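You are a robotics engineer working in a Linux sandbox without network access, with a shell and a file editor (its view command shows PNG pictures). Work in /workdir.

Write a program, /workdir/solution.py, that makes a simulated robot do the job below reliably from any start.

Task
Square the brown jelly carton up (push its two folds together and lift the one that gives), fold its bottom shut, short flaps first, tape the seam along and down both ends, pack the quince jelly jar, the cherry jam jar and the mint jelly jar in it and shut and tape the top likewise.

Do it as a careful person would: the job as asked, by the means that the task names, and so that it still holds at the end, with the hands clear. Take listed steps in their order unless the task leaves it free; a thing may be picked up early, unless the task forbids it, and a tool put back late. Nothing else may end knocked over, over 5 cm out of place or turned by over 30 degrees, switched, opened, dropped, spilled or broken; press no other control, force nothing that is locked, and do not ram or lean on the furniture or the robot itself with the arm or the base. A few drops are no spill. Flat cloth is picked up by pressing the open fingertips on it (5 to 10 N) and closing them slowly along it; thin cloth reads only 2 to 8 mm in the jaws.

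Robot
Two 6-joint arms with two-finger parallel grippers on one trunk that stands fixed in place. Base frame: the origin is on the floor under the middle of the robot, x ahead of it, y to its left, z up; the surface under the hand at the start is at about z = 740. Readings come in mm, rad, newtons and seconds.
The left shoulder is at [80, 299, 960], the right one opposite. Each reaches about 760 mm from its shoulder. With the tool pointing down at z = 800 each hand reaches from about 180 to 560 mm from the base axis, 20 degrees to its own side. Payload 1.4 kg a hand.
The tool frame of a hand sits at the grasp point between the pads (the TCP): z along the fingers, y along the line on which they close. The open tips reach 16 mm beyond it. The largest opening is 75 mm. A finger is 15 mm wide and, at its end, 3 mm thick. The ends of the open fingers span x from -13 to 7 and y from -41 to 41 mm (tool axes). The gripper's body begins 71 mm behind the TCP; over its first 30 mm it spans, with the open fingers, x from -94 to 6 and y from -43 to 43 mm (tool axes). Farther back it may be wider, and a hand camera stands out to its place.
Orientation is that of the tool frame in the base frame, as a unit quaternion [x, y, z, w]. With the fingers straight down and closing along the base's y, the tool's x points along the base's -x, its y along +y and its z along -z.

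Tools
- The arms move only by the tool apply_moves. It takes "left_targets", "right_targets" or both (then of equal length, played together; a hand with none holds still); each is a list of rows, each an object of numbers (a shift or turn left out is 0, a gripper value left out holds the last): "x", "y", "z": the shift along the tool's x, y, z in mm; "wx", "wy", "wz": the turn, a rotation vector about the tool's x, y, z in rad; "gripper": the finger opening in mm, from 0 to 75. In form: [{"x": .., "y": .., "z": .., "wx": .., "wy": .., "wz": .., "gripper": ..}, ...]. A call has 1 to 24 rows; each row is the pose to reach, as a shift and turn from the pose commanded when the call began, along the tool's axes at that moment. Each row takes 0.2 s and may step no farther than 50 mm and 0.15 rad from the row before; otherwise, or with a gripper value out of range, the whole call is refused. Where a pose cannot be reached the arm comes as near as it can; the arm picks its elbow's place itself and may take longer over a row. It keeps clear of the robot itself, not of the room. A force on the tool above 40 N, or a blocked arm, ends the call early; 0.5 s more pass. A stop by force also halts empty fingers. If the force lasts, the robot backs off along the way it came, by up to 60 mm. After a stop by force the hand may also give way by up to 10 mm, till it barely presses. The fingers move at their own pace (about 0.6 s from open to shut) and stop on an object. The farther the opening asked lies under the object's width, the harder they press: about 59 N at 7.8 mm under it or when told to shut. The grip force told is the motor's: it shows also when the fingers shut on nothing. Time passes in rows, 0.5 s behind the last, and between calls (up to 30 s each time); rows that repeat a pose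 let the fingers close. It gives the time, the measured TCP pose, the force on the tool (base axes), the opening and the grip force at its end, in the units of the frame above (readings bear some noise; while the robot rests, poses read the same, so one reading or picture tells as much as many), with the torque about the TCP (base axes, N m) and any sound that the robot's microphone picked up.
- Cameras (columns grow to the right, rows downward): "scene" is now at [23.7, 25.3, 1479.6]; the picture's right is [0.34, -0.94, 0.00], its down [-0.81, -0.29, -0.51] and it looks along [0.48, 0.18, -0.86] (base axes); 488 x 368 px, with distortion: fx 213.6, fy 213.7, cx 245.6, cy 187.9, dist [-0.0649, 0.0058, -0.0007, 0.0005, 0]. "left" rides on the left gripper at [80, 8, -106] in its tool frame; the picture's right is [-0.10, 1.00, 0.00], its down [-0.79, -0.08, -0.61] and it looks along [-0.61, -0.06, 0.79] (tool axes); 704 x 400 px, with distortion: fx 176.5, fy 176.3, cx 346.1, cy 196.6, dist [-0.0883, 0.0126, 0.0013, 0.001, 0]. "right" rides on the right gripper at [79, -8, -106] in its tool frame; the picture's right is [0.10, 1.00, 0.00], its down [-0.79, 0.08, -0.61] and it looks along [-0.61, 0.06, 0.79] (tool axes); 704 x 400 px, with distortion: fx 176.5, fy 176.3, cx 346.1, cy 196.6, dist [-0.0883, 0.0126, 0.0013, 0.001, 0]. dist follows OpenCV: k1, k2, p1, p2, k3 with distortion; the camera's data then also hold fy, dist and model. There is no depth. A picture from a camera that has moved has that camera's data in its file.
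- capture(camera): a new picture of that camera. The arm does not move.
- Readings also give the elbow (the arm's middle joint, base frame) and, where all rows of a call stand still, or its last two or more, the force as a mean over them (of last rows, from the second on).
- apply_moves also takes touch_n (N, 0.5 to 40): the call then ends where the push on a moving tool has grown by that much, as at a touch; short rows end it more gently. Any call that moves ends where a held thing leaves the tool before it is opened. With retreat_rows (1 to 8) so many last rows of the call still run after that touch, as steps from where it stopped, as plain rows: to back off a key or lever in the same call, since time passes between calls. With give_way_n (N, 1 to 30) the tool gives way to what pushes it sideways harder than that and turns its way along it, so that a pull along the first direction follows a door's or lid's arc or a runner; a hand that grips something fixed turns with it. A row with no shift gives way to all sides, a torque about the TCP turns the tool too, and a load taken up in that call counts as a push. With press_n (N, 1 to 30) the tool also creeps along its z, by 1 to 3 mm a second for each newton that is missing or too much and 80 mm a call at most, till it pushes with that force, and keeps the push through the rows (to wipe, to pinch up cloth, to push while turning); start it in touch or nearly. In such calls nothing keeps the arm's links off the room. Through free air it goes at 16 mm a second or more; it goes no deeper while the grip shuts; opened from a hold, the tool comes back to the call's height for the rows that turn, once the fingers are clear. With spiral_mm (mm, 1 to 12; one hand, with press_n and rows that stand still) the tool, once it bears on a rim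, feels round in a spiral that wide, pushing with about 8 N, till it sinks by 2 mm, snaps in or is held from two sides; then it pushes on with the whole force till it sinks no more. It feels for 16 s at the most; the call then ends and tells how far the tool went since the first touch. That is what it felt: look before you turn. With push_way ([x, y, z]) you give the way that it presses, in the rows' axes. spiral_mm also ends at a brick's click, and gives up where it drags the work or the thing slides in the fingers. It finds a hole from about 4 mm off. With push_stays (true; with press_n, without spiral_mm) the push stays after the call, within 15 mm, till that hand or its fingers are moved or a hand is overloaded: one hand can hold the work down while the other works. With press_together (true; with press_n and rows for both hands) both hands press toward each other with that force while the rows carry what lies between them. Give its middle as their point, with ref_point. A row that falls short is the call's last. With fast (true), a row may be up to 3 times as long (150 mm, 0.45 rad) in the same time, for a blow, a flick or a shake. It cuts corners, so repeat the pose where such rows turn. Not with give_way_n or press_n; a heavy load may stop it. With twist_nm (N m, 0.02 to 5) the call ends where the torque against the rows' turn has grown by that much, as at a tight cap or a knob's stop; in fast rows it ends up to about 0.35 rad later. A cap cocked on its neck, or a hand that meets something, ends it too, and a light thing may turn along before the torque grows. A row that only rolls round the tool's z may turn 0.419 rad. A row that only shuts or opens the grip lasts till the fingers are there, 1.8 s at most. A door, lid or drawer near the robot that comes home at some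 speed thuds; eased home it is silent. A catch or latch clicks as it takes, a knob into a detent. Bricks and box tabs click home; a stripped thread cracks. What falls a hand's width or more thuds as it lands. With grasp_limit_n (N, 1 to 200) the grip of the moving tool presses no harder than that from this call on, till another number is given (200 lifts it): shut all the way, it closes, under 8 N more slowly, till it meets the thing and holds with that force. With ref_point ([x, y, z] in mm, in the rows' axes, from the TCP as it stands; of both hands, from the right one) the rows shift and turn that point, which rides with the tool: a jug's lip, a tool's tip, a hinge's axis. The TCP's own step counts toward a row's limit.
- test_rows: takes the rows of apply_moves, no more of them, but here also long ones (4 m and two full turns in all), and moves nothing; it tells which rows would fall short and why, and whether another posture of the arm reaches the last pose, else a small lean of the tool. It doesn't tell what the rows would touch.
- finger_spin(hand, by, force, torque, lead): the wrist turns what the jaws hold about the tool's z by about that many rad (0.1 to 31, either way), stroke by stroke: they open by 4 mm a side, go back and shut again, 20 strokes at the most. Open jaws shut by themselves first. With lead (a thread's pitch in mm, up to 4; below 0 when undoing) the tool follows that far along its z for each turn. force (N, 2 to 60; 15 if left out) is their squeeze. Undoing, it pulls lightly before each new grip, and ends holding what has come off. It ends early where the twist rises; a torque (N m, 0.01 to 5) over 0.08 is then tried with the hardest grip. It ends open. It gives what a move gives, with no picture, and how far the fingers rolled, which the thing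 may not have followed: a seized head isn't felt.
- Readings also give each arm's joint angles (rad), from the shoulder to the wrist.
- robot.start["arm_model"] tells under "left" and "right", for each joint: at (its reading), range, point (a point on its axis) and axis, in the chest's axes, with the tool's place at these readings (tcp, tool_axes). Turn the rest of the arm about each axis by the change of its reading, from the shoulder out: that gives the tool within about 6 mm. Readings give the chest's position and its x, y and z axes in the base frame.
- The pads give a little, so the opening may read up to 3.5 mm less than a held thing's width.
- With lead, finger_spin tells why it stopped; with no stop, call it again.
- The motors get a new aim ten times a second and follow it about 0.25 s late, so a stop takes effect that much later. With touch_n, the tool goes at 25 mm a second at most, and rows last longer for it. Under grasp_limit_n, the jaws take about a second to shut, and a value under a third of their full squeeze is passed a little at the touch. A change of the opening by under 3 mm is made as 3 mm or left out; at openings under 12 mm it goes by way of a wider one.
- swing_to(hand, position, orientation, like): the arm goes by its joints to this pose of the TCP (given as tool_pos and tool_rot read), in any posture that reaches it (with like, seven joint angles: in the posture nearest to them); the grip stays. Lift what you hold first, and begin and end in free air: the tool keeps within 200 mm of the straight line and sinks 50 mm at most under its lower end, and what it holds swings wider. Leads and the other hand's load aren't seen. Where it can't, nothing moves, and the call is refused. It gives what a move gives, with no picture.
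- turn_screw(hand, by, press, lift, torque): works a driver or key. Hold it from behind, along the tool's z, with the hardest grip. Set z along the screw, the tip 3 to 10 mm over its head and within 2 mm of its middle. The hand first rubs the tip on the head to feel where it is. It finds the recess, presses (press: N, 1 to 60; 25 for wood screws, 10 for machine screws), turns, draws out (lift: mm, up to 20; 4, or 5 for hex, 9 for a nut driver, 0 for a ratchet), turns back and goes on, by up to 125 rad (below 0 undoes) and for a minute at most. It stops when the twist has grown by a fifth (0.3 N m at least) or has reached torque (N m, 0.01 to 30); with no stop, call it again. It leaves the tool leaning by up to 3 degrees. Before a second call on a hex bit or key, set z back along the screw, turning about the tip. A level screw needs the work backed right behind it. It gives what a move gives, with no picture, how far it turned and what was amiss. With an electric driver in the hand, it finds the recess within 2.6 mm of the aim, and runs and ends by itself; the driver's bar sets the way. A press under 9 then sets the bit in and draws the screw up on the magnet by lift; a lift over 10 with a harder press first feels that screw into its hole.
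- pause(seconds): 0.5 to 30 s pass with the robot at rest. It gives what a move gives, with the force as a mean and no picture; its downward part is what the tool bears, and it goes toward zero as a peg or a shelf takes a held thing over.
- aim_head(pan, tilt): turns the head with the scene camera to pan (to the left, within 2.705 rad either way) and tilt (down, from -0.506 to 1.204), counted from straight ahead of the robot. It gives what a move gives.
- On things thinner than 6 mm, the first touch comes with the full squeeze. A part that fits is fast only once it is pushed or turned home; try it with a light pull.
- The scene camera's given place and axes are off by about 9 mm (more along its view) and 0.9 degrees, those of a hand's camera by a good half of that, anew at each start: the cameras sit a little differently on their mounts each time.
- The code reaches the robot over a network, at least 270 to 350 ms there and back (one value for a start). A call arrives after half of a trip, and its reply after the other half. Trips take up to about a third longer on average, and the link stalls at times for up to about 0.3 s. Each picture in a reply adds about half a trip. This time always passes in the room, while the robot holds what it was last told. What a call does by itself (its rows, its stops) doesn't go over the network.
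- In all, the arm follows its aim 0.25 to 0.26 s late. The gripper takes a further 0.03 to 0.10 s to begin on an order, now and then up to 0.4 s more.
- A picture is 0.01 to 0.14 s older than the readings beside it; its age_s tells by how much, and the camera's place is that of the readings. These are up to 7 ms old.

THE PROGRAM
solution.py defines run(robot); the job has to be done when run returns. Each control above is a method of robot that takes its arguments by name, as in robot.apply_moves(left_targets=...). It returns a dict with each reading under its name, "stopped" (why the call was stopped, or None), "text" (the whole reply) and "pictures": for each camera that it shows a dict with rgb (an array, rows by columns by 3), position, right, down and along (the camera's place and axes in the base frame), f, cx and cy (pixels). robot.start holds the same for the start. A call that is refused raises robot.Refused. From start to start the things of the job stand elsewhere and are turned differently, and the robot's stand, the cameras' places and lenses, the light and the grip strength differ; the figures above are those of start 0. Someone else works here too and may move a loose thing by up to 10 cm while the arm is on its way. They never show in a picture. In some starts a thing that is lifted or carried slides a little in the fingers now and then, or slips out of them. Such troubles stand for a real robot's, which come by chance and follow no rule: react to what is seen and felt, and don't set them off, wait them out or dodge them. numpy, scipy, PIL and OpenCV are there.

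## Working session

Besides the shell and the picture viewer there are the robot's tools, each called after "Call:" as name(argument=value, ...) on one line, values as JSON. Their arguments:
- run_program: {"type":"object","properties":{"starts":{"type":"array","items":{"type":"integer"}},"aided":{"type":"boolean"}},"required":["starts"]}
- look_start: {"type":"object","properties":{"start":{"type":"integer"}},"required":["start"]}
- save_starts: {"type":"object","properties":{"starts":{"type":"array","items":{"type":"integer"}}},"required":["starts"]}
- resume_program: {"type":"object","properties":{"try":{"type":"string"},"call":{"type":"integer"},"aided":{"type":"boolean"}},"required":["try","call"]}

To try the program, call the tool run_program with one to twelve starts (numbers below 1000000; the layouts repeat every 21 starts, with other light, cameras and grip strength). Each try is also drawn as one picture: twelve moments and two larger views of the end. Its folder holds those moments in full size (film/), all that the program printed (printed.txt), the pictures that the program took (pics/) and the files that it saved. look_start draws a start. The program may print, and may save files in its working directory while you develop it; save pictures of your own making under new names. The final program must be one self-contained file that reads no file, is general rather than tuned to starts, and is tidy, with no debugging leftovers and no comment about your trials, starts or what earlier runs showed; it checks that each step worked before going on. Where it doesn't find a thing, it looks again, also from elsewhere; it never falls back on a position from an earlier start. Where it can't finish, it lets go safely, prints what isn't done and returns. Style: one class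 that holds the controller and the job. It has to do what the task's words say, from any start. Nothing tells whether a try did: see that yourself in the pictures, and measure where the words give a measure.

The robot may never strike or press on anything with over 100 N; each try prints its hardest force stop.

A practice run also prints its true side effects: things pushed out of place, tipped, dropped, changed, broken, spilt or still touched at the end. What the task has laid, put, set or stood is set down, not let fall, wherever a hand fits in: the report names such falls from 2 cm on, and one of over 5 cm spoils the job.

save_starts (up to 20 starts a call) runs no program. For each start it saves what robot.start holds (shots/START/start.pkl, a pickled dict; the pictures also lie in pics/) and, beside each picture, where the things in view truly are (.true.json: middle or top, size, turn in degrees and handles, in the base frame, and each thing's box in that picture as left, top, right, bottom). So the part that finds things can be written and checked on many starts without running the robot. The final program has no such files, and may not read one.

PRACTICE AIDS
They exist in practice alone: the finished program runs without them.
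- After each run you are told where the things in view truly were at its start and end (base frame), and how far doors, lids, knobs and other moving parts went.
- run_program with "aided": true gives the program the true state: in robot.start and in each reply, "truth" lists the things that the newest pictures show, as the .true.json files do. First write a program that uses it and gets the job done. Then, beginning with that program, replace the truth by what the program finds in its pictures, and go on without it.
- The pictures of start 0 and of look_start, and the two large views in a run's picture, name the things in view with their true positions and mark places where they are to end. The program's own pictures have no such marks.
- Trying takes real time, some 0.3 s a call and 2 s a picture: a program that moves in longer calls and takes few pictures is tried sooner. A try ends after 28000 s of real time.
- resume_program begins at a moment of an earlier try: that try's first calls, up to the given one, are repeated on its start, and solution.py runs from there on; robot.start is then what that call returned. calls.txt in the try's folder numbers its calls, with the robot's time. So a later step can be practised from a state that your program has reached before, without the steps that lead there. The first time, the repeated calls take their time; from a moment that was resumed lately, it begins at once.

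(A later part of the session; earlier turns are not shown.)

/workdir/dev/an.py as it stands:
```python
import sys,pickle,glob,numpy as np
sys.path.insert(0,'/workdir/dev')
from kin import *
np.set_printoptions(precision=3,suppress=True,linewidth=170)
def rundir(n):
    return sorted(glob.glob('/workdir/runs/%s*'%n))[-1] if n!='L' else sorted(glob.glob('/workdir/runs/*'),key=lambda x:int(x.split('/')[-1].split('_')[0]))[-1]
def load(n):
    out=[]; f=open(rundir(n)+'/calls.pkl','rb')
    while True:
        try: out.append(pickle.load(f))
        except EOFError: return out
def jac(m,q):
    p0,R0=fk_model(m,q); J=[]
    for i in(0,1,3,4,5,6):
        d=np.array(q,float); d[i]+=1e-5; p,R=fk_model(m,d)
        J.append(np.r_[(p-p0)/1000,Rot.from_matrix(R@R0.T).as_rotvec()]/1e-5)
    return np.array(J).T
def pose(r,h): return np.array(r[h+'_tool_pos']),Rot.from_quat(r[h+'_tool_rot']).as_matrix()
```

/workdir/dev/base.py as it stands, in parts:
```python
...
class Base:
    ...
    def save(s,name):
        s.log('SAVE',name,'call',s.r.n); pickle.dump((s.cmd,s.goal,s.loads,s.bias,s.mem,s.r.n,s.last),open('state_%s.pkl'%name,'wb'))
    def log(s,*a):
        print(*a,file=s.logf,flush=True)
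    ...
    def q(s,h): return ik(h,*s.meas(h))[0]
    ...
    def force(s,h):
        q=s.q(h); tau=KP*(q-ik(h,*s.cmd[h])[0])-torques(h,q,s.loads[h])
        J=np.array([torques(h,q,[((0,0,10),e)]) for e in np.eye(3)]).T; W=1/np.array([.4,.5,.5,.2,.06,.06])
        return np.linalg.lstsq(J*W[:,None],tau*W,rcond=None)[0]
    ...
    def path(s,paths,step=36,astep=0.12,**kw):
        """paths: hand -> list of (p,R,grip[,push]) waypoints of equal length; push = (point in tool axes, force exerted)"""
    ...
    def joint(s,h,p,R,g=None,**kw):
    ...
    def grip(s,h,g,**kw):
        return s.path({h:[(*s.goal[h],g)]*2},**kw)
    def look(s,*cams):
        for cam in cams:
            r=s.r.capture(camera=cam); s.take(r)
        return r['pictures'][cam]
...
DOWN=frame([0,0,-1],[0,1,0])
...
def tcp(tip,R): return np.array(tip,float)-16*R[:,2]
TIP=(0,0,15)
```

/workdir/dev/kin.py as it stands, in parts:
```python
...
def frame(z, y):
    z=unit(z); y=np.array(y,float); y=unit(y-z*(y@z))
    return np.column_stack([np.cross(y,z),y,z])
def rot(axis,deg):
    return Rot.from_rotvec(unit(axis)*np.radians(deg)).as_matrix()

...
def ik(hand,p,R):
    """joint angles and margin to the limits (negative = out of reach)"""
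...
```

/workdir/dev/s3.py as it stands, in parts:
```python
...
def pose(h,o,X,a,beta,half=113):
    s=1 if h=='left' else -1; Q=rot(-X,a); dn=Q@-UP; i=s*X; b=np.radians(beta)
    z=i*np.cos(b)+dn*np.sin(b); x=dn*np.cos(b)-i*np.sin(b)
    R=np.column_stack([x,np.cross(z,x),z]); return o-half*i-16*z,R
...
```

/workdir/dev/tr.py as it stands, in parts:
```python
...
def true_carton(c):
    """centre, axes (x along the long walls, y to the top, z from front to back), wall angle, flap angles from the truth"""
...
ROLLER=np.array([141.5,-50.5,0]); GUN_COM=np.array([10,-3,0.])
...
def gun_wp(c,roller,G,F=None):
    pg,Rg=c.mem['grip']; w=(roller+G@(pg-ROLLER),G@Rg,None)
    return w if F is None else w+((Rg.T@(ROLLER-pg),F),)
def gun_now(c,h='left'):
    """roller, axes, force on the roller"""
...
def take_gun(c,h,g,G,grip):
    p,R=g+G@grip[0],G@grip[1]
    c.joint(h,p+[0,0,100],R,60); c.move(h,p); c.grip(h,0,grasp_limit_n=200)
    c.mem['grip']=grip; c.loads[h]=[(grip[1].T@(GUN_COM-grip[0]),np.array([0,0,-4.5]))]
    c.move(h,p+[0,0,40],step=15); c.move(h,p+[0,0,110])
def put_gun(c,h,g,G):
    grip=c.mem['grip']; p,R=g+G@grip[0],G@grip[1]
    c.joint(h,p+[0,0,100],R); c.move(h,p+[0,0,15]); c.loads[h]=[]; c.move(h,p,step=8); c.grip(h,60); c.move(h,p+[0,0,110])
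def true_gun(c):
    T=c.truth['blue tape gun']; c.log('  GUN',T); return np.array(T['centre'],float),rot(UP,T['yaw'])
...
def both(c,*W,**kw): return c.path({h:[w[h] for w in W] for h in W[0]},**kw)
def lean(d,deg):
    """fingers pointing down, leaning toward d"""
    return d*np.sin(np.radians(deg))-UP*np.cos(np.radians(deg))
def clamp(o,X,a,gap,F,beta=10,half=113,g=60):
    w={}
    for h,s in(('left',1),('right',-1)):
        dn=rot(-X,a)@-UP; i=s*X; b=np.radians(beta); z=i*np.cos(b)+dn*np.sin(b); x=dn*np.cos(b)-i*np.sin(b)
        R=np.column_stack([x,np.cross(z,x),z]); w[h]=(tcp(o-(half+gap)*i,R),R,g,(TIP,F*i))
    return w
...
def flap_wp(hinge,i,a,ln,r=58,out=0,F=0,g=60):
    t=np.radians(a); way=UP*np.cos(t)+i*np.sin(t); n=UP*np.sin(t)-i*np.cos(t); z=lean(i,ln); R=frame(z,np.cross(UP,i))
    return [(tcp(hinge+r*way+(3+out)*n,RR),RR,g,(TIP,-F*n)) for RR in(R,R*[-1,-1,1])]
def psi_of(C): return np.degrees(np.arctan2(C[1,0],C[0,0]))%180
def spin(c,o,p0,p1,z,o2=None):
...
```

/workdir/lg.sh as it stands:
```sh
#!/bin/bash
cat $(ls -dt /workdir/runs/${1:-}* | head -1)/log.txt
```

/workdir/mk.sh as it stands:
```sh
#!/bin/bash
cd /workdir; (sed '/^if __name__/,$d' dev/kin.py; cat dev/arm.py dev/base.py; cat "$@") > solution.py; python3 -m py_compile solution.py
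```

View /workdir/runs/030_start6/film.png

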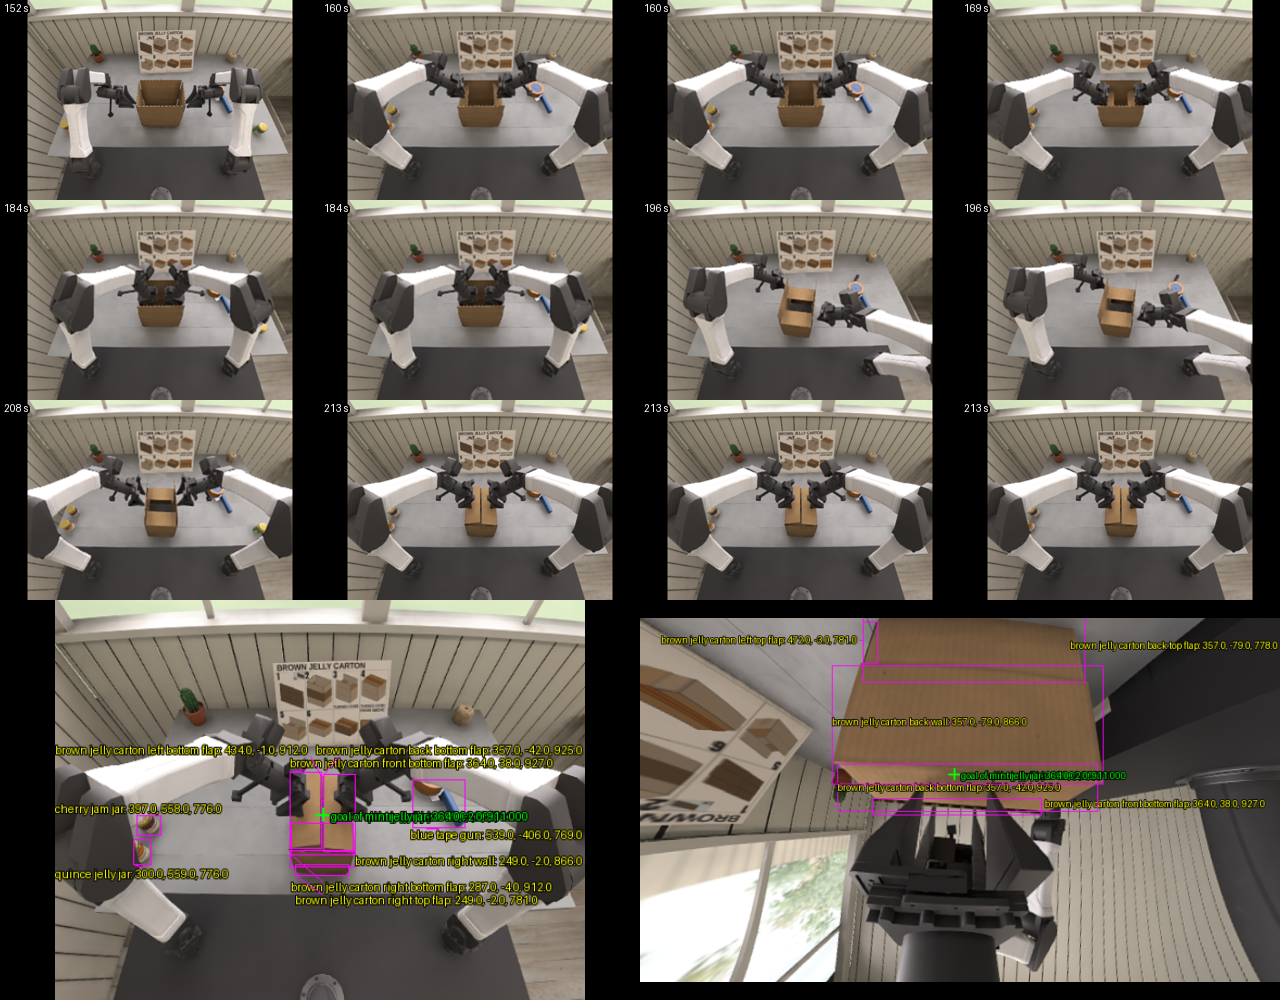

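```bash
cd /workdir; ls tmp pics | head -80; ls runs/014_start6/pics runs/015_start6/pics; ./lg.sh 015
```

```text
pics:

tmp:
calib.pkl
m.png
m1.png
runs/014_start6/pics:
052_scene.json
052_scene.png
068_scene.json
068_scene.png
075_left.json
075_left.png
079_scene.json
079_scene.png
082_right.json
082_right.png
084_right.json
084_right.png
087_right.json
087_right.png
089_right.json
089_right.png
091_right.json
091_right.png
093_right.json
093_right.png
096_right.json
096_right.png
097_scene.json
097_scene.png
099_right.json
099_right.png
101_right.json
101_right.png
104_right.json
104_right.png
106_right.json
106_right.png
108_right.json
108_right.png
110_right.json
110_right.png
111_scene.json
111_scene.png

runs/015_start6/pics:
084_right.json
084_right.png
094_right.json
094_right.png
101_right.json
101_right.png
107_right.json
107_right.png
113_right.json
113_right.png
118_right.json
118_right.png
theta 45
  ROLLER [ 402. -116.  773.] X [-0.18 -0.7  -0.69] F [-0.3  0.  13.1] g 21.7 ctr [417. -50. 907.] [417.0, -49.0, 898.0] ('h', array([437.,  26., 959.]), [435.0, 27.0, 952.0])
  ROLLER [451. -49. 778.] X [-0.07 -0.69 -0.72] F [ 2.6 -4.7 11.4] g 22.0 ctr [451.  13. 914.] [450.0, 16.0, 903.0] ('h', array([461.,  90., 969.]), [459.0, 91.0, 961.0])
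  ROLLER [404. -47. 766.] X [-0.22 -0.65 -0.73] F [-0.3 -0.1 -1.6] g 21.7 ctr [427.   9. 903.] [428.0, 4.0, 908.0] ('h', array([449.,  82., 959.]), [449.0, 78.0, 964.0])
theta 0
  ROLLER [ 409. -111.  769.] X [ 0.02 -0.01 -1.  ] F [ 1.9 -0.2 17.9] g 21.7 ctr [ 393. -159.  911.] [390.0, -158.0, 903.0] ('h', array([ 396., -141., 1004.]), [394.0, -142.0, 996.0])
  ROLLER [438.  22. 773.] X [ 0.06  0.22 -0.97] F [ 4.1 -3.6 20.4] g 21.7 ctr [423. -58. 899.] [419.0, -56.0, 891.0] ('h', array([420., -62., 994.]), [420.0, -62.0, 986.0])
  ROLLER [411. -41. 776.] X [-0.01  0.06 -1.  ] F [-0.9  1.2 -0.1] g 21.7 ctr [400. -98. 914.] [401.0, -100.0, 916.0] ('h', array([ 406.,  -87., 1008.]), [407.0, -90.0, 1010.0])
theta 70
LIMIT left [448.  52. 892.] [ 0.49  0.59  2.52 -1.56  1.58  1.2 ] -0.02
LIMIT left [448.  52. 877.] [ 0.49  0.67  2.51 -1.62  1.58  1.2 ] -0.09
LIMIT left [448.  52. 862.] [ 0.49  0.74  2.5  -1.68  1.58  1.2 ] -0.14
LIMIT left [448.  52. 862.] [ 0.49  0.79  2.53 -1.55  1.59  1.04] -0.07
  ROLLER [ 398. -114.  768.] X [-0.26 -0.92 -0.31] F [ 0.2 -1.3  8.9] g 22.0 ctr [433.  -0. 860.] [429.0, 0.0, 855.0] ('h', array([458.,  90., 871.]), [456.0, 90.0, 869.0])
LIMIT left [450.  57. 862.] [ 0.45  0.8   2.54 -1.55  1.62  1.  ] -0.08
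LIMIT left [451.  62. 862.] [ 0.43  0.79  2.54 -1.55  1.6   0.99] -0.08
LIMIT left [453.  68. 862.] [ 0.41  0.79  2.54 -1.56  1.59  0.99] -0.08
LIMIT left [454.  73. 862.] [ 0.39  0.79  2.55 -1.56  1.57  0.99] -0.09
LIMIT left [456.  78. 862.] [ 0.38  0.79  2.55 -1.57  1.55  0.99] -0.09
LIMIT left [457.  84. 862.] [ 0.36  0.79  2.55 -1.57  1.53  0.99] -0.09
LIMIT left [459.  89. 862.] [ 0.34  0.79  2.55 -1.58  1.51  0.98] -0.09
LIMIT left [460.  95. 862.] [ 0.32  0.79  2.55 -1.58  1.49  0.98] -0.09
LIMIT left [461. 100. 862.] [ 0.3   0.79  2.55 -1.58  1.48  0.98] -0.09
  ROLLER [414. -64. 768.] X [-0.25 -0.92 -0.29] F [ 0.  -4.1  9.9] g 22.0 ctr [449.  52. 857.] [446.0, 52.0, 852.0] ('h', array([473., 143., 866.]), [472.0, 143.0, 862.0])
LIMIT left [462. 102. 868.] [ 0.31  0.71  2.53 -1.67  1.41  1.18] -0.14
LIMIT left [462. 103. 875.] [ 0.31  0.67  2.54 -1.64  1.4   1.18] -0.11
LIMIT left [463. 105. 882.] [ 0.3   0.64  2.54 -1.62  1.39  1.18] -0.08
  ROLLER [402. -55. 760.] X [-0.28 -0.9  -0.34] F [ 1.1 -3.2 -1.9] g 21.7 ctr [442.  54. 856.] [440.0, 53.0, 860.0] ('h', array([467., 144., 872.]), [467.0, 143.0, 875.0])
theta -25
LIMIT left [459.  91. 885.] [ 0.36  0.59  2.55 -1.55  1.46  1.11] -0.02
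   !! None ['left hand out of reach, approached as far as the arm can: row 21 (row 21: the arm would meet the other arm; short by 9.0 mm and 0.052 rad)']
  ROLLER [400. -98. 771.] X [ 0.06  0.25 -0.97] F [ 0.3 -1.1  4.2] g 21.7 ctr [ 379. -181.  895.] [380.0, -180.0, 892.0] ('h', array([ 378., -188.,  989.]), [380.0, -188.0, 987.0])
   !! None ['left hand out of reach, approached as far as the arm can: row 1 (row 1: the arm would meet the other arm; short by 25.0 mm and 0.07 rad)']
  ROLLER [402. -97. 771.] X [ 0.06  0.26 -0.96] F [ 0.4 -1.1  4.1] g 21.7 ctr [ 380. -181.  894.] [381.0, -180.0, 892.0] ('h', array([ 379., -188.,  988.]), [381.0, -189.0, 987.0])
   !! None ['left hand out of reach, approached as far as the arm can: row 1 (row 1: the arm would meet the other arm; short by 25.0 mm and 0.07 rad)']
  ROLLER [402. -98. 771.] X [ 0.06  0.26 -0.96] F [ 0.4 -1.1  4.1] g 21.7 ctr [ 380. -181.  894.] [381.0, -180.0, 892.0] ('h', array([ 379., -189.,  988.]), [381.0, -189.0, 987.0])
theta -38
   !! None ['left hand out of reach, approached as far as the arm can: row 1 (row 1: the arm would meet the other arm; short by 28.0 mm and 0.052 rad)']
  ROLLER [402. -98. 771.] X [ 0.06  0.26 -0.96] F [ 0.3 -1.1  4.1] g 21.7 ctr [ 380. -181.  894.] [381.0, -180.0, 892.0] ('h', array([ 379., -189.,  988.]), [381.0, -189.0, 987.0])
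   !! None ['left hand out of reach, approached as far as the arm can: row 1 (row 1: the arm would meet the other arm; short by 23.0 mm and 0.07 rad)']
  ROLLER [402. -96. 772.] X [ 0.06  0.26 -0.96] F [ 0.4 -1.1  4.1] g 21.7 ctr [ 381. -180.  895.] [381.0, -180.0, 893.0] ('h', array([ 379., -188.,  989.]), [381.0, -188.0, 987.0])
   !! None ['left hand out of reach, approached as far as the arm can: row 1 (row 1: the arm would meet the other arm; short by 20.0 mm and 0.07 rad)']
  ROLLER [403. -96. 772.] X [ 0.06  0.26 -0.96] F [ 0.4 -1.1  4.1] g 21.7 ctr [ 381. -180.  895.] [381.0, -180.0, 893.0] ('h', array([ 379., -188.,  989.]), [381.0, -188.0, 987.0])
```

```bash
cd /workdir; python3 v.py 014 2 2.2 '075_left:200,60,500,330' '082_right:200,60,500,330' '087_right:200,60,500,330' '099_right:200,60,500,330'
```

```text
/workdir/runs/014_start6 4 (1188, 1320, 3)
```

View /workdir/tmp/m.png

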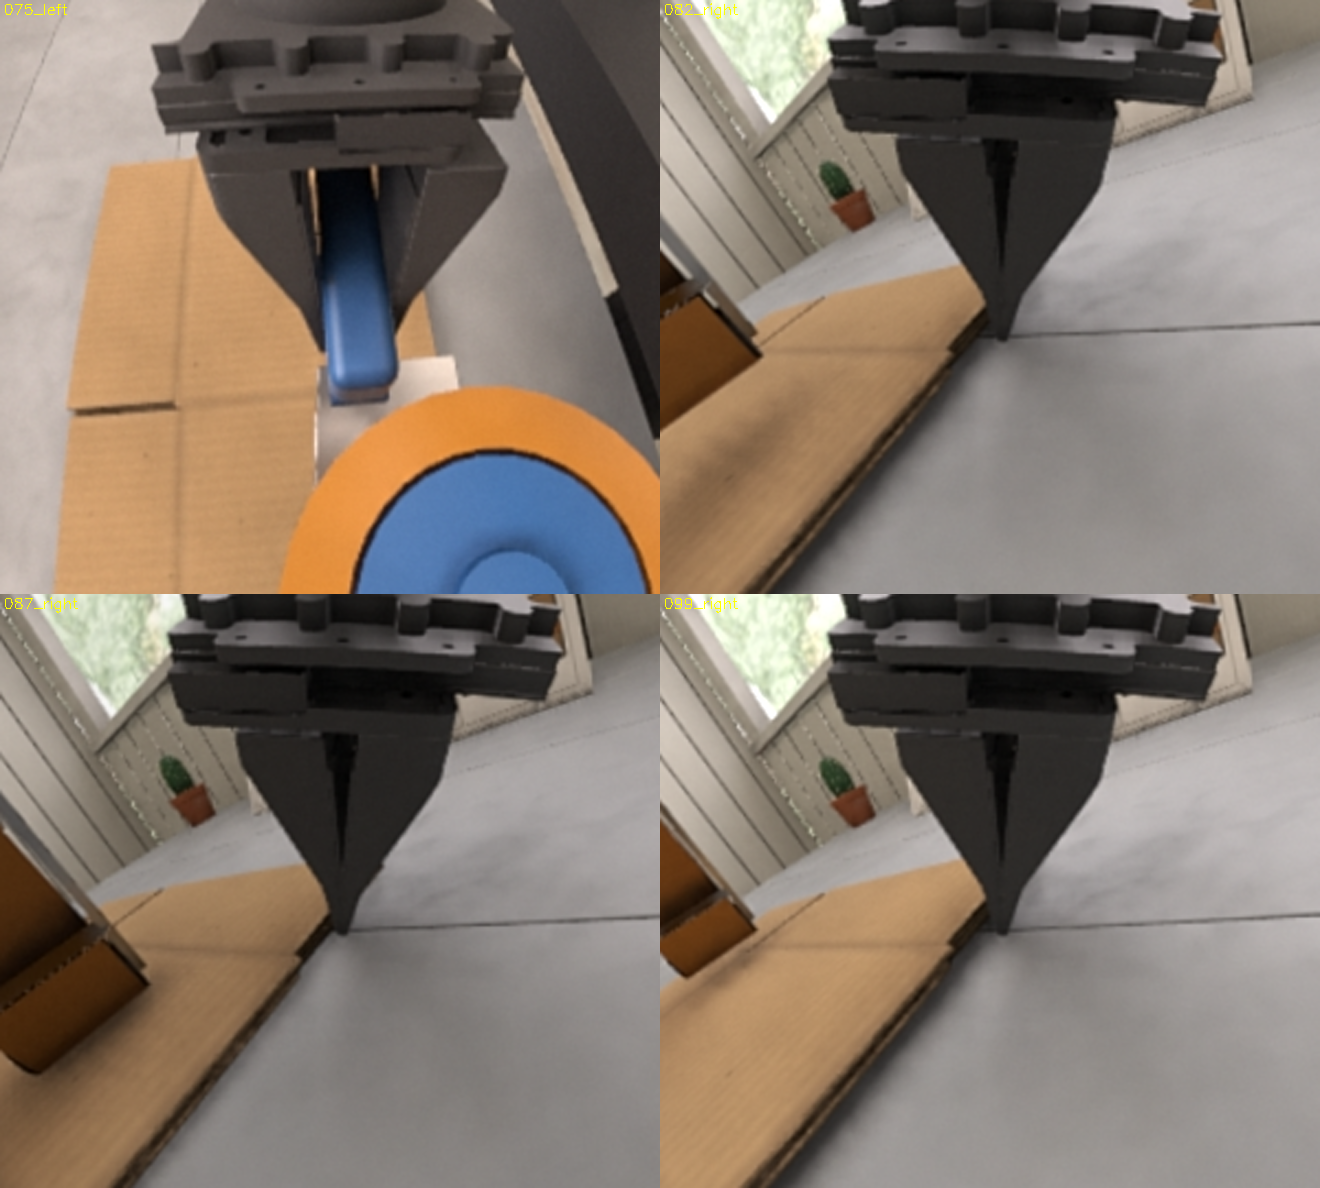

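```bash
cd /workdir; for r in 002 003 004 005 007; do echo $r $(ls runs/${r}_*/pics | grep png | tr '\n' ' '); done; ls runs/00[2-9]*/*.png | head -30; cat dev/vw.py | head -30
```

```text
002 000_left.png 000_right.png 000_scene.png
003 000_left.png 000_right.png 000_scene.png 002_left.png 004_left.png 008_right.png 010_right.png 014_scene.png
004 000_left.png 000_right.png 000_scene.png 005_left.png 007_left.png 010_left.png 014_right.png 016_right.png 018_right.png 021_right.png 025_right.png
005 000_left.png 000_right.png 000_scene.png 003_scene.png 004_left.png 005_right.png 012_left.png 013_right.png 020_scene.png 021_left.png 022_right.png 029_scene.png 030_left.png 031_right.png
007 000_left.png 000_right.png 000_scene.png 044_left.png 045_right.png 047_scene.png 052_left.png 053_right.png 055_scene.png 062_left.png 063_right.png 064_scene.png
runs/003_start6/film.png
runs/004_start6/film.png
runs/005_start6/film.png
runs/006_start27/film.png
runs/006_start6/film.png
runs/006_start8/film.png
runs/007_start6/film.png
runs/008_start6/film.png
runs/009_start6/film.png
import sys,json; sys.path.insert(0,'/workdir/dev')
from an import *
exec(open('/workdir/dev/arm.py').read()); exec(open('/workdir/dev/vis.py').read())
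def views(run,cal='6'):
    x=json.load(open('/workdir/dev/cal.json'))[cal]; M={h:Model(h,x[h]) for h in x}; out=[]; last=None
    for n,k,r in load(run):
        if 'left_tool_pos' in r: last=r
        if n!='capture': continue
        h=k['camera']; v=View(r['pictures'][h]); v.cam=h; v.truth={t['name'].replace('brown jelly carton ',''):t for t in r.get('truth',[])}
        if last:
            v.q={a:ik(a,*pose(last,a))[0] for a in M}; v.M=M
            if h!='scene':
                p,R=pose(last,h); v.t,v.R=M[h].camera(v.q[h],(R.T@(v.t-p),R.T@v.R))
        out.append(v)
    return out
def rectify(v,o,A,B,xr,yr,s=4,grid=10):
    X,Y=np.meshgrid(np.arange(xr[0],xr[1],1/s),np.arange(yr[1],yr[0],-1/s))
    uv=v.project(o+X[...,None]*A+Y[...,None]*B).astype(np.float32)
    im=cv2.remap(v.rgb[...,::-1].copy(),uv[...,0],uv[...,1],cv2.INTER_CUBIC)
    for x in range(xr[0],xr[1],grid):
        for y in range(yr[0],yr[1],grid): cv2.circle(im,(int((x-xr[0])*s),int((yr[1]-y)*s)),1,(0,255,0),-1)
        if x%(2*grid)==0: cv2.putText(im,str(x),(int((x-xr[0])*s)-8,12),0,.4,(0,255,255),1)
    for y in range(yr[0],yr[1],2*grid): cv2.putText(im,str(y),(0,int((yr[1]-y)*s)+4),0,.4,(0,255,255),1)
    return im
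```

```bash
cd /workdir; python3 v.py 004 2 1.6 '014_right:130,0,560,400' '016_right:130,0,560,400' '018_right:130,0,560,400' '021_right:130,0,560,400' '025_right:130,0,560,400' '010_left:130,0,560,400'
```

```text
/workdir/runs/004_start6 6 (1920, 1376, 3)
```

View /workdir/tmp/m.png

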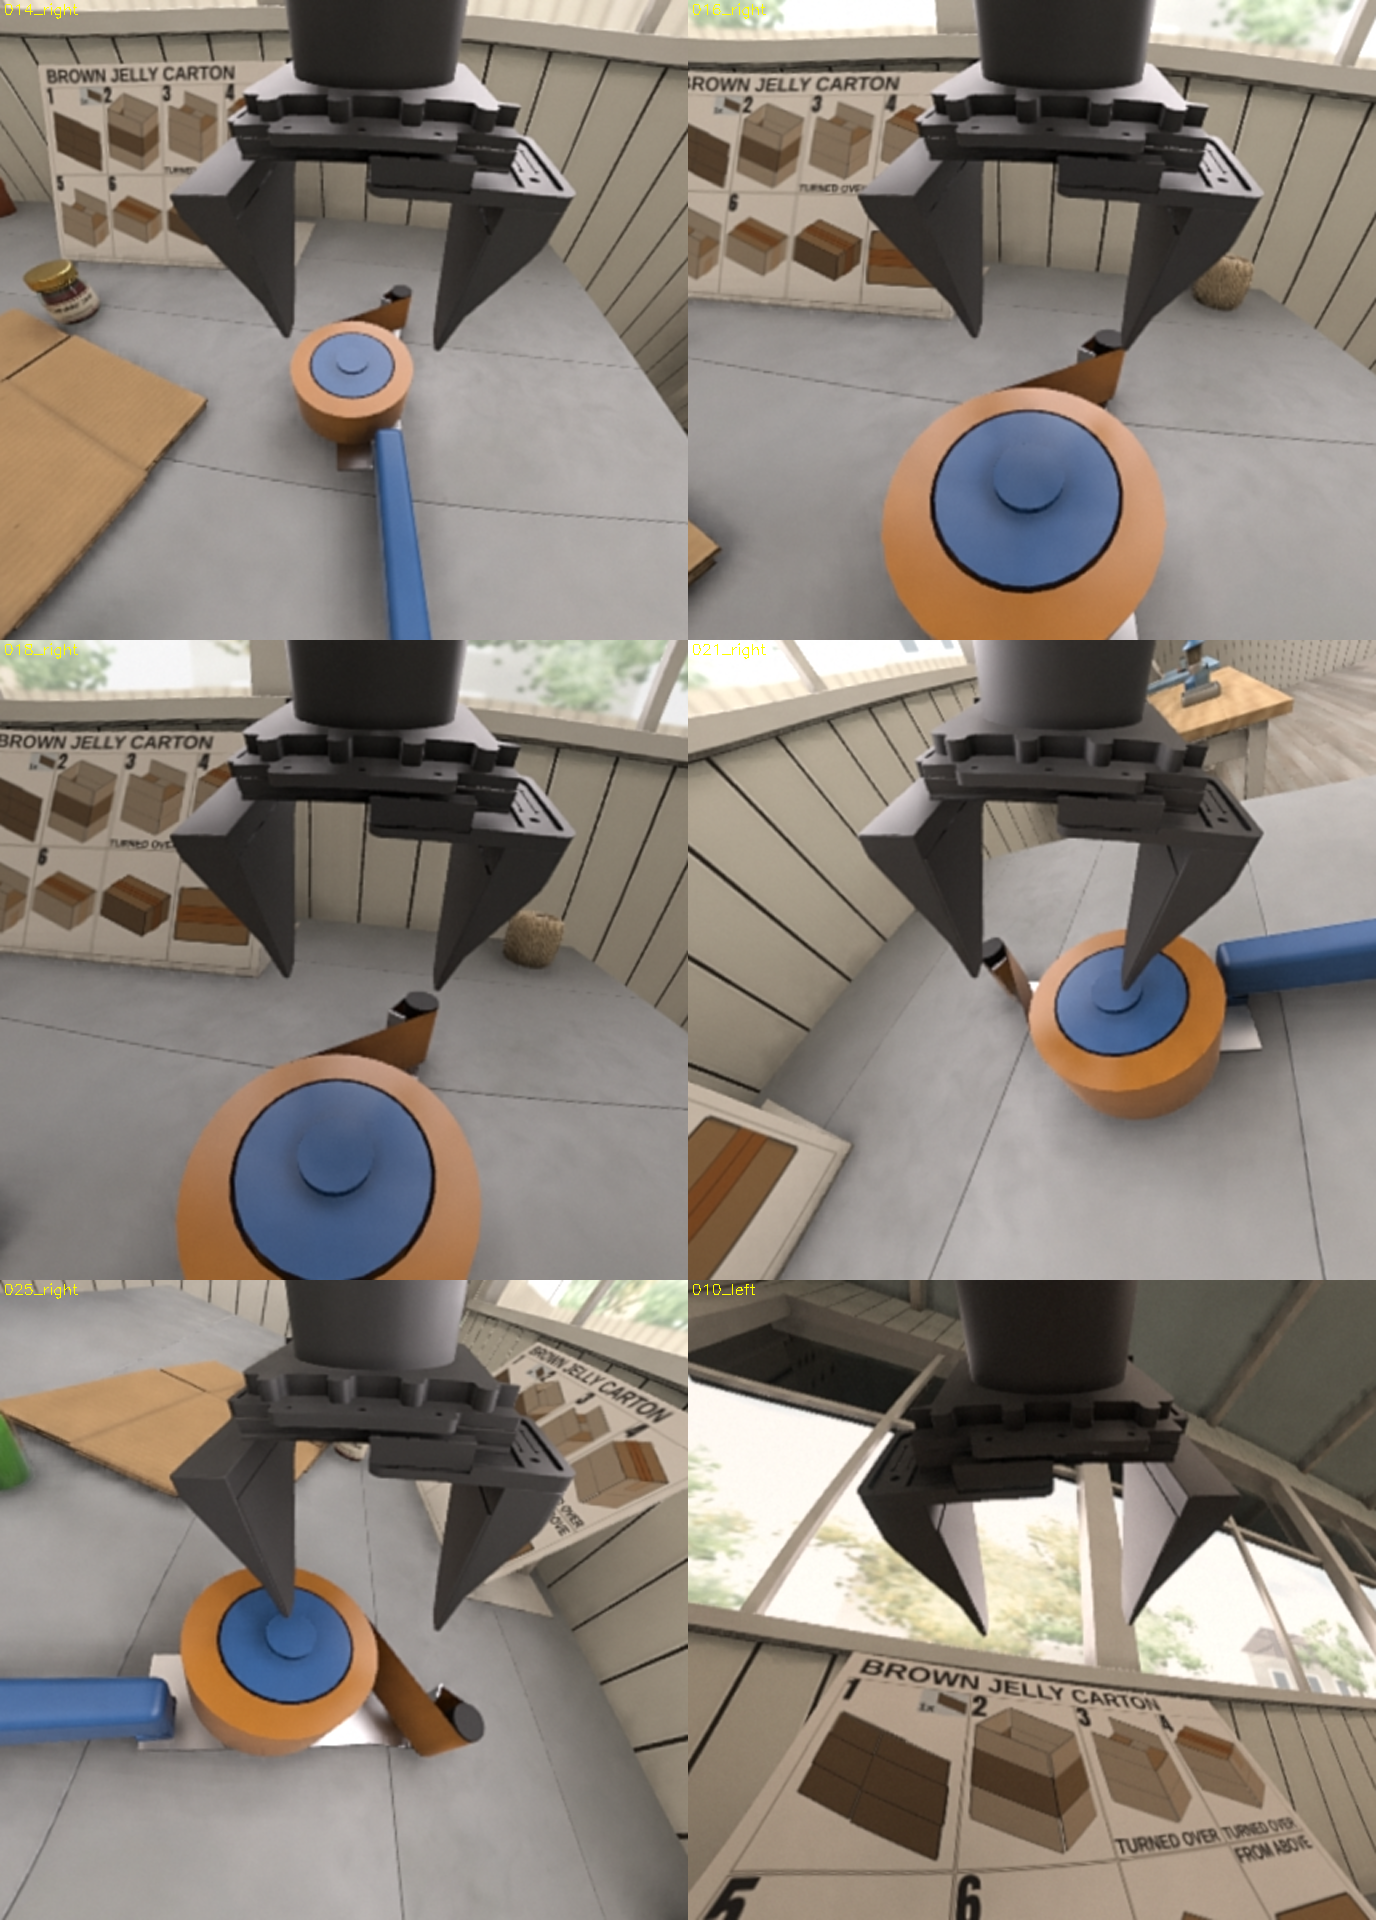

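```bash
cd /workdir; cat dev/s2.py; cat dev/e18.py; ./lg.sh 029 | cut -c1-150 | tail -30
```

```text
from s1 import *
import itertools
def ev(c,psi,tau,flip=False,show=False,hand='right',gx=-70):
    m=9
    for top in(920,844):
        d,S=stroke(c,psi,top)
        for r,th in S:
            p,R=gun_tool(r,d,th,tau,gx)
            if flip: R=R*[-1,-1,1]
            q,mm=ik(hand,p,R); m=min(m,mm)
            if show: print(top,th,p.round(),q.round(2),round(mm,2))
            elif m<-0.3: return -1
    return m
if __name__=='__main__':
 for hand in('right','left'):
  for flip in(False,True):
   for tau in((0,25,45,60) if not flip else (0,25,45)):
    out=[]
    for psi in range(0,360,15):
      best=max((round(float(ev([x,y],psi,tau,flip,hand=hand)),2),x,y) for x in range(320,561,40) for y in range(-300,301,50))
      if best[0]>-0.15: out.append((psi,best))
    print(hand,flip,tau,out)
def run(robot):
    c=Base(robot,6,('024','stood')); c.quiet=True
    o,C,t=true_carton(c); X=C[:,0].copy(); X[2]=0
    def f(A,**k): fold(c,o,X,111.5,46.75,A,g=20,**k)
    def wait(t):
        c.last=c.r.pause(seconds=t); c.take(c.last); c.log('wait',t); true_carton(c)
    f([0],out=30); f([0,30,60,90,100]); f([80,60,40,20],F=0); wait(5)
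    for k in range(3): f([60,90,100]); f([80,60,40,30],F=0)
    f([60,90,100]); wait(30); f([80,60,40,30],F=0); wait(10)
    f([60,90,100]); wait(30); wait(30); wait(30); f([80,60,40,30],F=0); wait(10)
55 0 40 [ 2. -5.  2.] [-2.3 -0.4 11. ] [ 4. -4.  3.] [-1.7 -0.9 11.3] [408.0, 101.0, 753.0]
40 25 40 [-45.   3.  -3.] [-10.3   4.4  18.2] [ 2. -0. -0.] [-1.5 -0.  10. ] [409.0, 101.0, 749.0]
55 25 40 [-12.  -6.   2.] [-4.7  0.5 12.7] [19. -3.  3.] [ 2.5 -3.   7.8] [409.0, 101.0, 753.0]
45 45 40 [-43.   1.  -3.] [-11.7   6.5  20.2] [ 5. -2.  1.] [-1.1 -0.1 10.7] [410.0, 101.0, 751.0]
25 20 40 [-43.   1.  -1.] [-8.8  1.5 15.8] [ 4. -2.  0.] [-0.5 -0.3  8.7] [412.0, 100.0, 750.0]
LIMIT left [442. 101. 770.] [ 0.71  1.49  0.5   1.53  1.94 -0.88] -0.04
   !! None ['the left forearm leant on something, up to 10 N']
-30 0 40 [-26.   3.   3.] [-7.9  1.5 12.1] [20.  1.  1.] [4.6 0.7 8. ] [419.0, 100.0, 753.0]
0 30 0 [-13.  -3.  -4.] [-6.4 -0.8 14. ] [16. -5.  2.] [8.3 0.1 4.1] [447.0, 87.0, 753.0]
0 45 0 [-8. -3. -2.] [-6.7 -0.6 13.5] [ 7. -5.  1.] [ 4.9 -0.3  7.4] [480.0, 68.0, 753.0]
[-0.2 -0.4 15.9] [-4.6 -1.4 20.5] [481.0, 69.0, 748.0]
[-7.7 -0.2 21.1] [-11.5  -1.2  22.2] [481.0, 69.0, 748.0]
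[-1.  -1.3 17.1] [-5.1 -1.1 20.9] [481.0, 69.0, 748.0]
```

```bash
cd /workdir; cat dev/s1.py; cat > dev/s5.py <<'E'
from kin import *
UP=np.array([0,0,1.]); ROLLER=np.array([141.5,-50.5,0])
def dirn(psi): return np.array([np.cos(np.radians(psi)),np.sin(np.radians(psi)),0])
def gun_grip(tau,flip,gx,gz=-5):
    a=np.radians(tau); z=np.array([np.sin(a),0,-np.cos(a)]); R=frame(z,[0,-1 if flip else 1,0])
    return np.array([gx,-17.5,gz]),R
def gun_axes(d,theta):
    t=np.radians(theta); X=-UP*np.cos(t)-d*np.sin(t); Y=-d*np.cos(t)+UP*np.sin(t)
    return np.column_stack([X,Y,np.cross(X,Y)])
def wp(grip,r,G): return r+G@(grip[0]-ROLLER),G@grip[1]
def stroke(c,psi,top):
    d=dirn(psi); o=np.array([c[0],c[1],top])
    return d,[(o-135*d-55*UP,range(-60,6,5)),(o-125*d+12*UP,range(-40,41,10)),(o+12*UP,range(-40,81,10)),(o+125*d+12*UP,range(20,91,10)),(o+125*d,range(45,91,5)),(o+125*d-70*UP,range(45,91,5)),(o+135*d-70*UP,[30])]
def ev(hand,grip,c,psi,tops=(920,844),show=False):
    m=9
    for top in tops:
        d,S=stroke(c,psi,top)
        for r,ths in S:
            b=max((ik(hand,*wp(grip,r,gun_axes(d,t)))[1],t) for t in ths); m=min(m,b[0])
            if show: print(top,r.round(),b[1],round(b[0],2),wp(grip,r,gun_axes(d,b[1]))[0].round(),ik(hand,*wp(grip,r,gun_axes(d,b[1])))[0].round(2))
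            elif m<-0.15: return -1
    return m
if __name__=='__main__':
 import sys
 hand=sys.argv[1]
 for flip in(False,True):
   for tau in(-30,-15,0,15,30,45,60):
    out=[]; g=gun_grip(tau,flip,-50 if flip else -75)
    for psi in (range(90,241,15) if hand=='right' else range(-30,121,15)):
      best=max((round(float(ev(hand,g,[x,y],psi)),2),x,y) for x in range(320,601,40) for y in range(-250,251,50))
      if best[0]>-0.05: out.append('%d:%s'%(psi,best))
    print(hand,flip,tau,*out,flush=True)
E
cd dev; (timeout 550 python3 s5.py right > ../tmp/r.txt &  timeout 550 python3 s5.py left > ../tmp/l.txt; wait); cat ../tmp/r.txt ../tmp/l.txt
```

```text
import sys; sys.path.insert(0,'/workdir/dev')
from an import *
UP=np.array([0,0,1.])
def gun_tool(roller,d,theta,tau,gx=-70,gz=-4):
    t=np.radians(theta); X=-UP*np.cos(t)-d*np.sin(t); Y=-d*np.cos(t)+UP*np.sin(t); Z=np.cross(X,Y); a=np.radians(tau)
    p=roller+(gx-141.5)*X+33*Y+gz*Z; z=-Z*np.cos(a)+X*np.sin(a)
    return p,np.column_stack([np.cross(Y,z),Y,z])
def stroke(c,psi,top):
    d=np.array([np.cos(np.radians(psi)),np.sin(np.radians(psi)),0]); o=np.r_[c,top]
    return d,[(o-150*d-55*UP,-12),(o-125*d+15*UP,-5),(o+12*UP,15),(o+125*d+12*UP,55),(o+125*d-55*UP,58),(o+150*d-55*UP,20)]
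if __name__=='__main__':
  res=[]
  for tau in(30,40,50):
    for psi in range(120,271,15):
      best=[]
      for x in range(300,561,20):
        for y in range(-300,201,25):
            m=9;xm=999
            for top in(920,844):
                d,S=stroke([x,y],psi,top)
                for r,th in S:
                    p,R=gun_tool(r,d,th,tau); q,mm=ik('right',p,R); m=min(m,mm); xm=min(xm,p[0])
                    if m<0: break
            best.append((round(float(m),2),x,y,int(xm)))
      best.sort(reverse=True); print(tau,psi,best[:2],sum(b[0]>0.1 for b in best), max([b for b in best if b[0]>0.1] or [(0,0)],key=lambda b:b[1]))
right False -30
right False -15
right False 0
right False 15
right False 30 165:(0.04, 400, -200)
right False 45
right False 60
right True -30 120:(0.27, 600, 100) 135:(0.39, 560, 200) 150:(0.17, 480, 250)
right True -15 90:(0.1, 600, -250) 105:(0.19, 600, -100) 120:(0.44, 600, 50) 135:(0.58, 520, 200) 150:(0.46, 480, 250) 165:(0.22, 440, 250) 180:(-0.03, 360, 250)
right True 0 90:(0.55, 600, -250) 105:(0.61, 600, -100) 120:(0.71, 600, 0) 135:(0.77, 520, 150) 150:(0.79, 400, 250) 165:(0.52, 400, 250) 180:(0.31, 320, 250) 195:(0.05, 320, 200)
right True 15 90:(0.65, 600, -250) 105:(0.83, 600, -250) 120:(0.89, 600, -100) 135:(0.89, 520, 50) 150:(0.91, 440, 150) 165:(0.82, 320, 200) 180:(0.56, 320, 200) 195:(0.07, 320, 100)
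right True 30 90:(0.43, 480, -250) 105:(0.72, 600, -250) 120:(0.8, 560, -200) 135:(0.78, 520, -100) 150:(0.8, 440, 0) 165:(0.78, 360, 100) 180:(0.56, 320, 100) 195:(0.06, 320, -50)
right True 45 105:(0.36, 520, -250) 120:(0.58, 440, -250) 135:(0.59, 440, -150) 150:(0.57, 400, 0) 165:(0.57, 320, 50) 180:(0.26, 320, 0)
right True 60 120:(0.07, 440, -250) 135:(0.14, 400, -250) 150:(0.11, 360, -150) 165:(0.17, 320, -50)
left False -30
left False -15
left False 0
left False 15 120:(0.11, 360, 100)
left False 30 105:(0.05, 320, 50) 120:(0.01, 360, 100)
left False 45
left False 60
left True -30 15:(-0.01, 320, -250) 30:(0.28, 440, -250) 45:(0.39, 560, -200) 60:(0.1, 600, -100)
left True -15 15:(0.19, 360, -250) 30:(0.56, 440, -250) 45:(0.56, 560, -150) 60:(0.4, 600, -100) 75:(0.17, 600, -50) 90:(0.04, 600, 250)
left True 0 -15:(-0.01, 320, 50) 0:(0.35, 320, -100) 15:(0.54, 320, -200) 30:(0.73, 360, -250) 45:(0.74, 480, -200) 60:(0.75, 600, -50) 75:(0.56, 600, 200) 90:(0.44, 600, 250) 105:(0.23, 600, 250) 120:(0.07, 600, 250)
left True 15 15:(0.42, 320, -100) 30:(0.8, 320, -250) 45:(0.87, 400, -150) 60:(0.88, 520, -50) 75:(0.92, 600, 50) 90:(0.83, 600, 200) 105:(0.67, 600, 250) 120:(0.38, 600, 250)
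left True 30 30:(0.51, 320, -100) 45:(0.76, 320, -150) 60:(0.74, 360, -100) 75:(0.83, 440, 0) 90:(0.77, 560, 150) 105:(0.8, 560, 250) 120:(0.45, 520, 250)
left True 45 45:(0.47, 320, -100) 60:(0.58, 320, 0) 75:(0.6, 400, 50) 90:(0.6, 440, 150) 105:(0.59, 480, 250) 120:(0.44, 400, 250)
left True 60 60:(-0.01, 320, 0) 75:(0.14, 360, 50) 90:(0.12, 360, 100) 105:(0.16, 400, 200) 120:(0.11, 400, 250)
```

```bash
cd /workdir/dev; cat > s6.py <<'E'
from s5 import *
for tau in(15,25,35):
  g=gun_grip(tau,True,-50)
  for psi in(150,165,180):
    print(tau,psi)
    for y in(100,50,0,-50):
        print('  y',y,[round(float(ev('right',g,[x,y],psi)),2) for x in range(340,501,20)])
ev('right',gun_grip(25,True,-50),[420,0],165,show=True)
E
python3 s6.py
```

```text
15 150
  y 100 [0.73, 0.77, 0.81, 0.79, 0.79, 0.78, 0.78, 0.78, 0.66]
  y 50 [0.71, 0.72, 0.71, 0.69, 0.68, 0.68, 0.67, 0.67, 0.68]
  y 0 [0.58, 0.58, 0.58, 0.59, 0.6, 0.59, 0.58, 0.58, 0.59]
  y -50 [0.39, 0.39, 0.39, 0.4, 0.42, 0.44, 0.45, 0.47, 0.5]
15 165
  y 100 [0.61, 0.6, 0.59, 0.58, 0.58, 0.58, 0.38, -0.08, -1.0]
  y 50 [0.48, 0.48, 0.47, 0.47, 0.48, 0.49, 0.51, 0.3, -0.12]
  y 0 [0.3, 0.29, 0.28, 0.27, 0.28, 0.3, 0.32, 0.34, -0.03]
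  y -50 [0.14, 0.12, 0.1, 0.09, 0.1, 0.11, 0.14, 0.17, 0.07]
15 180
  y 100 [0.34, 0.34, 0.34, 0.26, -0.12, -1.0, -1.0, -1.0, -1.0]
  y 50 [0.15, 0.15, 0.15, 0.17, 0.17, -1.0, -1.0, -1.0, -1.0]
  y 0 [-0.02, -0.02, -0.02, -0.01, 0.01, -0.09, -1.0, -1.0, -1.0]
  y -50 [-0.14, -0.14, -0.14, -0.13, -0.11, -0.09, -1.0, -1.0, -1.0]
25 150
  y 100 [0.63, 0.67, 0.71, 0.75, 0.79, 0.82, 0.65, 0.41, -0.05]
  y 50 [0.62, 0.66, 0.71, 0.75, 0.8, 0.84, 0.81, 0.63, 0.37]
  y 0 [0.6, 0.65, 0.7, 0.75, 0.77, 0.79, 0.81, 0.75, 0.54]
  y -50 [0.57, 0.56, 0.56, 0.57, 0.58, 0.6, 0.6, 0.61, 0.6]
25 165
  y 100 [0.84, 0.83, 0.81, 0.63, 0.39, -0.06, -1.0, -1.0, -1.0]
  y 50 [0.64, 0.64, 0.62, 0.61, 0.61, 0.36, -0.08, -1.0, -1.0]
  y 0 [0.46, 0.46, 0.44, 0.42, 0.41, 0.42, 0.12, -1.0, -1.0]
  y -50 [0.31, 0.3, 0.25, 0.23, 0.23, 0.24, 0.25, -0.13, -1.0]
25 180
  y 100 [0.47, 0.29, -0.1, -1.0, -1.0, -1.0, -1.0, -1.0, -1.0]
  y 50 [0.28, 0.27, 0.27, -0.12, -1.0, -1.0, -1.0, -1.0, -1.0]
  y 0 [0.12, 0.11, 0.1, -0.02, -1.0, -1.0, -1.0, -1.0, -1.0]
  y -50 [0.0, -0.01, -0.02, -0.02, -1.0, -1.0, -1.0, -1.0, -1.0]
35 150
  y 100 [0.58, 0.61, 0.64, 0.67, 0.57, 0.3, -0.1, -1.0, -1.0]
  y 50 [0.57, 0.6, 0.64, 0.67, 0.71, 0.58, 0.31, -0.1, -1.0]
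  y 0 [0.56, 0.59, 0.63, 0.67, 0.72, 0.72, 0.52, 0.12, -1.0]
  y -50 [0.54, 0.58, 0.63, 0.67, 0.72, 0.76, 0.61, 0.33, -0.1]
35 165
  y 100 [0.74, 0.57, 0.31, -0.09, -1.0, -1.0, -1.0, -1.0, -1.0]
  y 50 [0.72, 0.77, 0.61, 0.35, -0.08, -1.0, -1.0, -1.0, -1.0]
  y 0 [0.63, 0.61, 0.59, 0.56, 0.24, -0.13, -1.0, -1.0, -1.0]
  y -50 [0.48, 0.44, 0.41, 0.4, 0.39, -0.07, -1.0, -1.0, -1.0]
35 180
  y 100 [-0.11, -1.0, -1.0, -1.0, -1.0, -1.0, -1.0, -1.0, -1.0]
  y 50 [0.35, -0.08, -1.0, -1.0, -1.0, -1.0, -1.0, -1.0, -1.0]
  y 0 [0.28, 0.26, -0.11, -1.0, -1.0, -1.0, -1.0, -1.0, -1.0]
  y -50 [0.19, 0.14, -0.04, -1.0, -1.0, -1.0, -1.0, -1.0, -1.0]
920 [550. -35. 865.] 5 0.69 [ 567.  -34. 1059.] [ 0.29  0.65  0.98  0.63  0.72 -0.65]
920 [541. -32. 932.] 40 1.13 [ 448.   -2. 1100.] [ 0.58  0.    1.86  0.07  1.16 -0.9 ]
920 [420.   0. 932.] 30 1.14 [ 356.   22. 1114.] [ 0.79 -0.17  1.91  0.22  1.3  -0.68]
920 [299.  32. 932.] 20 1.14 [ 267.   46. 1123.] [ 1.03 -0.27  1.91  0.34  1.46 -0.43]
920 [299.  32. 920.] 45 0.81 [ 192.   66. 1079.] [ 1.48 -0.31  2.24 -0.02  2.04 -0.68]
920 [299.  32. 850.] 45 0.59 [ 192.   66. 1009.] [ 1.48 -0.22  2.47 -0.33  2.04 -0.68]
920 [290.  35. 850.] 30 0.71 [ 226.   57. 1032.] [ 1.26 -0.3   2.34 -0.09  1.74 -0.5 ]
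844 [550. -35. 789.] 5 0.69 [567. -34. 983.] [ 0.29  0.64  1.3   0.32  0.72 -0.65]
844 [541. -32. 856.] 30 0.99 [ 477.  -10. 1038.] [ 0.49  0.16  1.88 -0.02  1.03 -0.81]
844 [420.   0. 856.] 20 1.04 [ 388.   14. 1047.] [ 0.65 -0.04  2.02  0.06  1.12 -0.6 ]
844 [299.  32. 856.] 20 0.83 [ 267.   46. 1047.] [ 1.03 -0.27  2.22  0.04  1.46 -0.43]
844 [299.  32. 844.] 45 0.57 [ 192.   66. 1003.] [ 1.48 -0.21  2.49 -0.36  2.04 -0.68]
844 [299.  32. 774.] 45 0.41 [192.  66. 933.] [ 1.48  0.01  2.65 -0.74  2.04 -0.68]
844 [290.  35. 774.] 30 0.49 [226.  57. 956.] [ 1.26 -0.16  2.56 -0.46  1.74 -0.5 ]
```

```bash
cd /workdir; cat >> dev/tr.py <<'E'
def tip_now(c,h):
    F=c.force(h); p,R=c.model[h].pose(c.q(h),c.loads[h]+[(TIP,F)]); return p+16*R[:,2],F
def place(c,o,psi,o2,psi2,F=5,dz=25,half=78,lift=8):
    n=lambda p:np.cross(dirn(p),UP); o=np.array(o,float)+dz*UP; o2=np.array([o2[0],o2[1],o[2]])
    K=lambda o,p,gap,F:clamp(o,n(p),0,gap,F,12,half,70)
    both(c,K(o,psi,40,0)); both(c,K(o,psi,0,0),step=12)
    both(c,K(o,psi,0,F),K(o+lift*UP,psi,0,F),K(o2+lift*UP,psi2,0,F),K(o2,psi2,0,F),K(o2,psi2,0,0),K(o2,psi2,25,0),step=12); return true_carton(c)
E
cat > dev/e20.py <<'E'
def run(robot):
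    c=Base(robot,6,('030','shorts')); c.quiet=True
    o,C,t=true_carton(c)
    c.joint('right',[400,-400,950],DOWN,60)
    take_gun(c,'right',np.array([539,-406,769.]),rot(UP,10),gun_grip(0,False,-75))
    put_gun(c,'right',np.array([400,-440,769.]),rot(UP,80)); c.look('scene'); true_gun(c)
    z=lean(dirn(70),55); c.joint('right',[400,-200,980],frame(z,np.cross(z,-UP)),0)
    o,C,t=spin(c,o,90,-10,890,[410,0])
    c.path({h:[(c.goal[h][0]+[0,s*40,0],c.goal[h][1],0)] for h,s in(('left',1),('right',-1))})
    o,C,t=place(c,o,psi_of(C)-180,[410,30],-20); c.save('placed')
    d=dirn(160); i=np.cross(UP,d); c.log('i',i)
    def rep():
        for h,s in(('left',1),('right',-1)):
            p,F=tip_now(c,h); e=p-(o+50.5*UP-s*76.5*i); c.log('    ',h[0],'in %.0f up %.0f along %.0f'%(s*e@i,e[2],e@d),'F in %.1f up %.1f al %.1f'%(s*F@i,F[2],F@d))
    def f(A,F,r=58,out=0):
        both(c,*[{hh:flap_wp(o+50.5*UP-s*76.5*i,s*i,a,np.interp(a,[0,90],[60,45]),r,out,F,60)[0] for hh,s in(('left',1),('right',-1))} for a in A]); true_carton(c); rep()
    f([0],0,out=25); f([0],0)
    for a,F in((15,3),(30,4),(50,5),(70,6),(90,7),(90,10)): f([a],F)
    c.save('longs')
    def hold(h,psi,across,along,F,g=50,ln=45,up=0):
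        z=lean(dirn(psi),ln); R=frame(z,np.cross(UP,dirn(psi)))
        return (tcp(o+(53.5+up)*UP+across*i+along*d,R),R,g,(TIP,-F*UP))
    c.path({'right':[hold('right',70,18,-55,10,20)],'left':[hold('left',-110,-18,40,10,50)]},step=12); true_carton(c); rep()
    c.path({'left':[hold('left',-65,0,50,18)]},step=8,astep=0.08); true_carton(c); rep(); c.look('scene')
    c.path({'right':[hold('right',70,18,-55,0,20),hold('right',70,150,-55,0,20,up=100)]}); true_carton(c); rep(); c.look('scene'); c.save('held')
    g,G=true_gun(c)
    c.joint('right',[380,-400,980],DOWN,60)
    take_gun(c,'right',g,G,gun_grip(20,True,-50)); c.look('right'); gun_now(c,'right')
    G=gun_axes(d,0); r=o-160*d+5*UP
    c.joint('right',*gun_wp(c,r+[0,-150,60],G)[:2]); c.path({'right':[gun_wp(c,r,G)]}); c.look('scene','left'); gun_now(c,'right'); true_carton(c); c.save('gun')
E
./mk.sh dev/tr.py dev/e20.py
```

```text
(no output)
```

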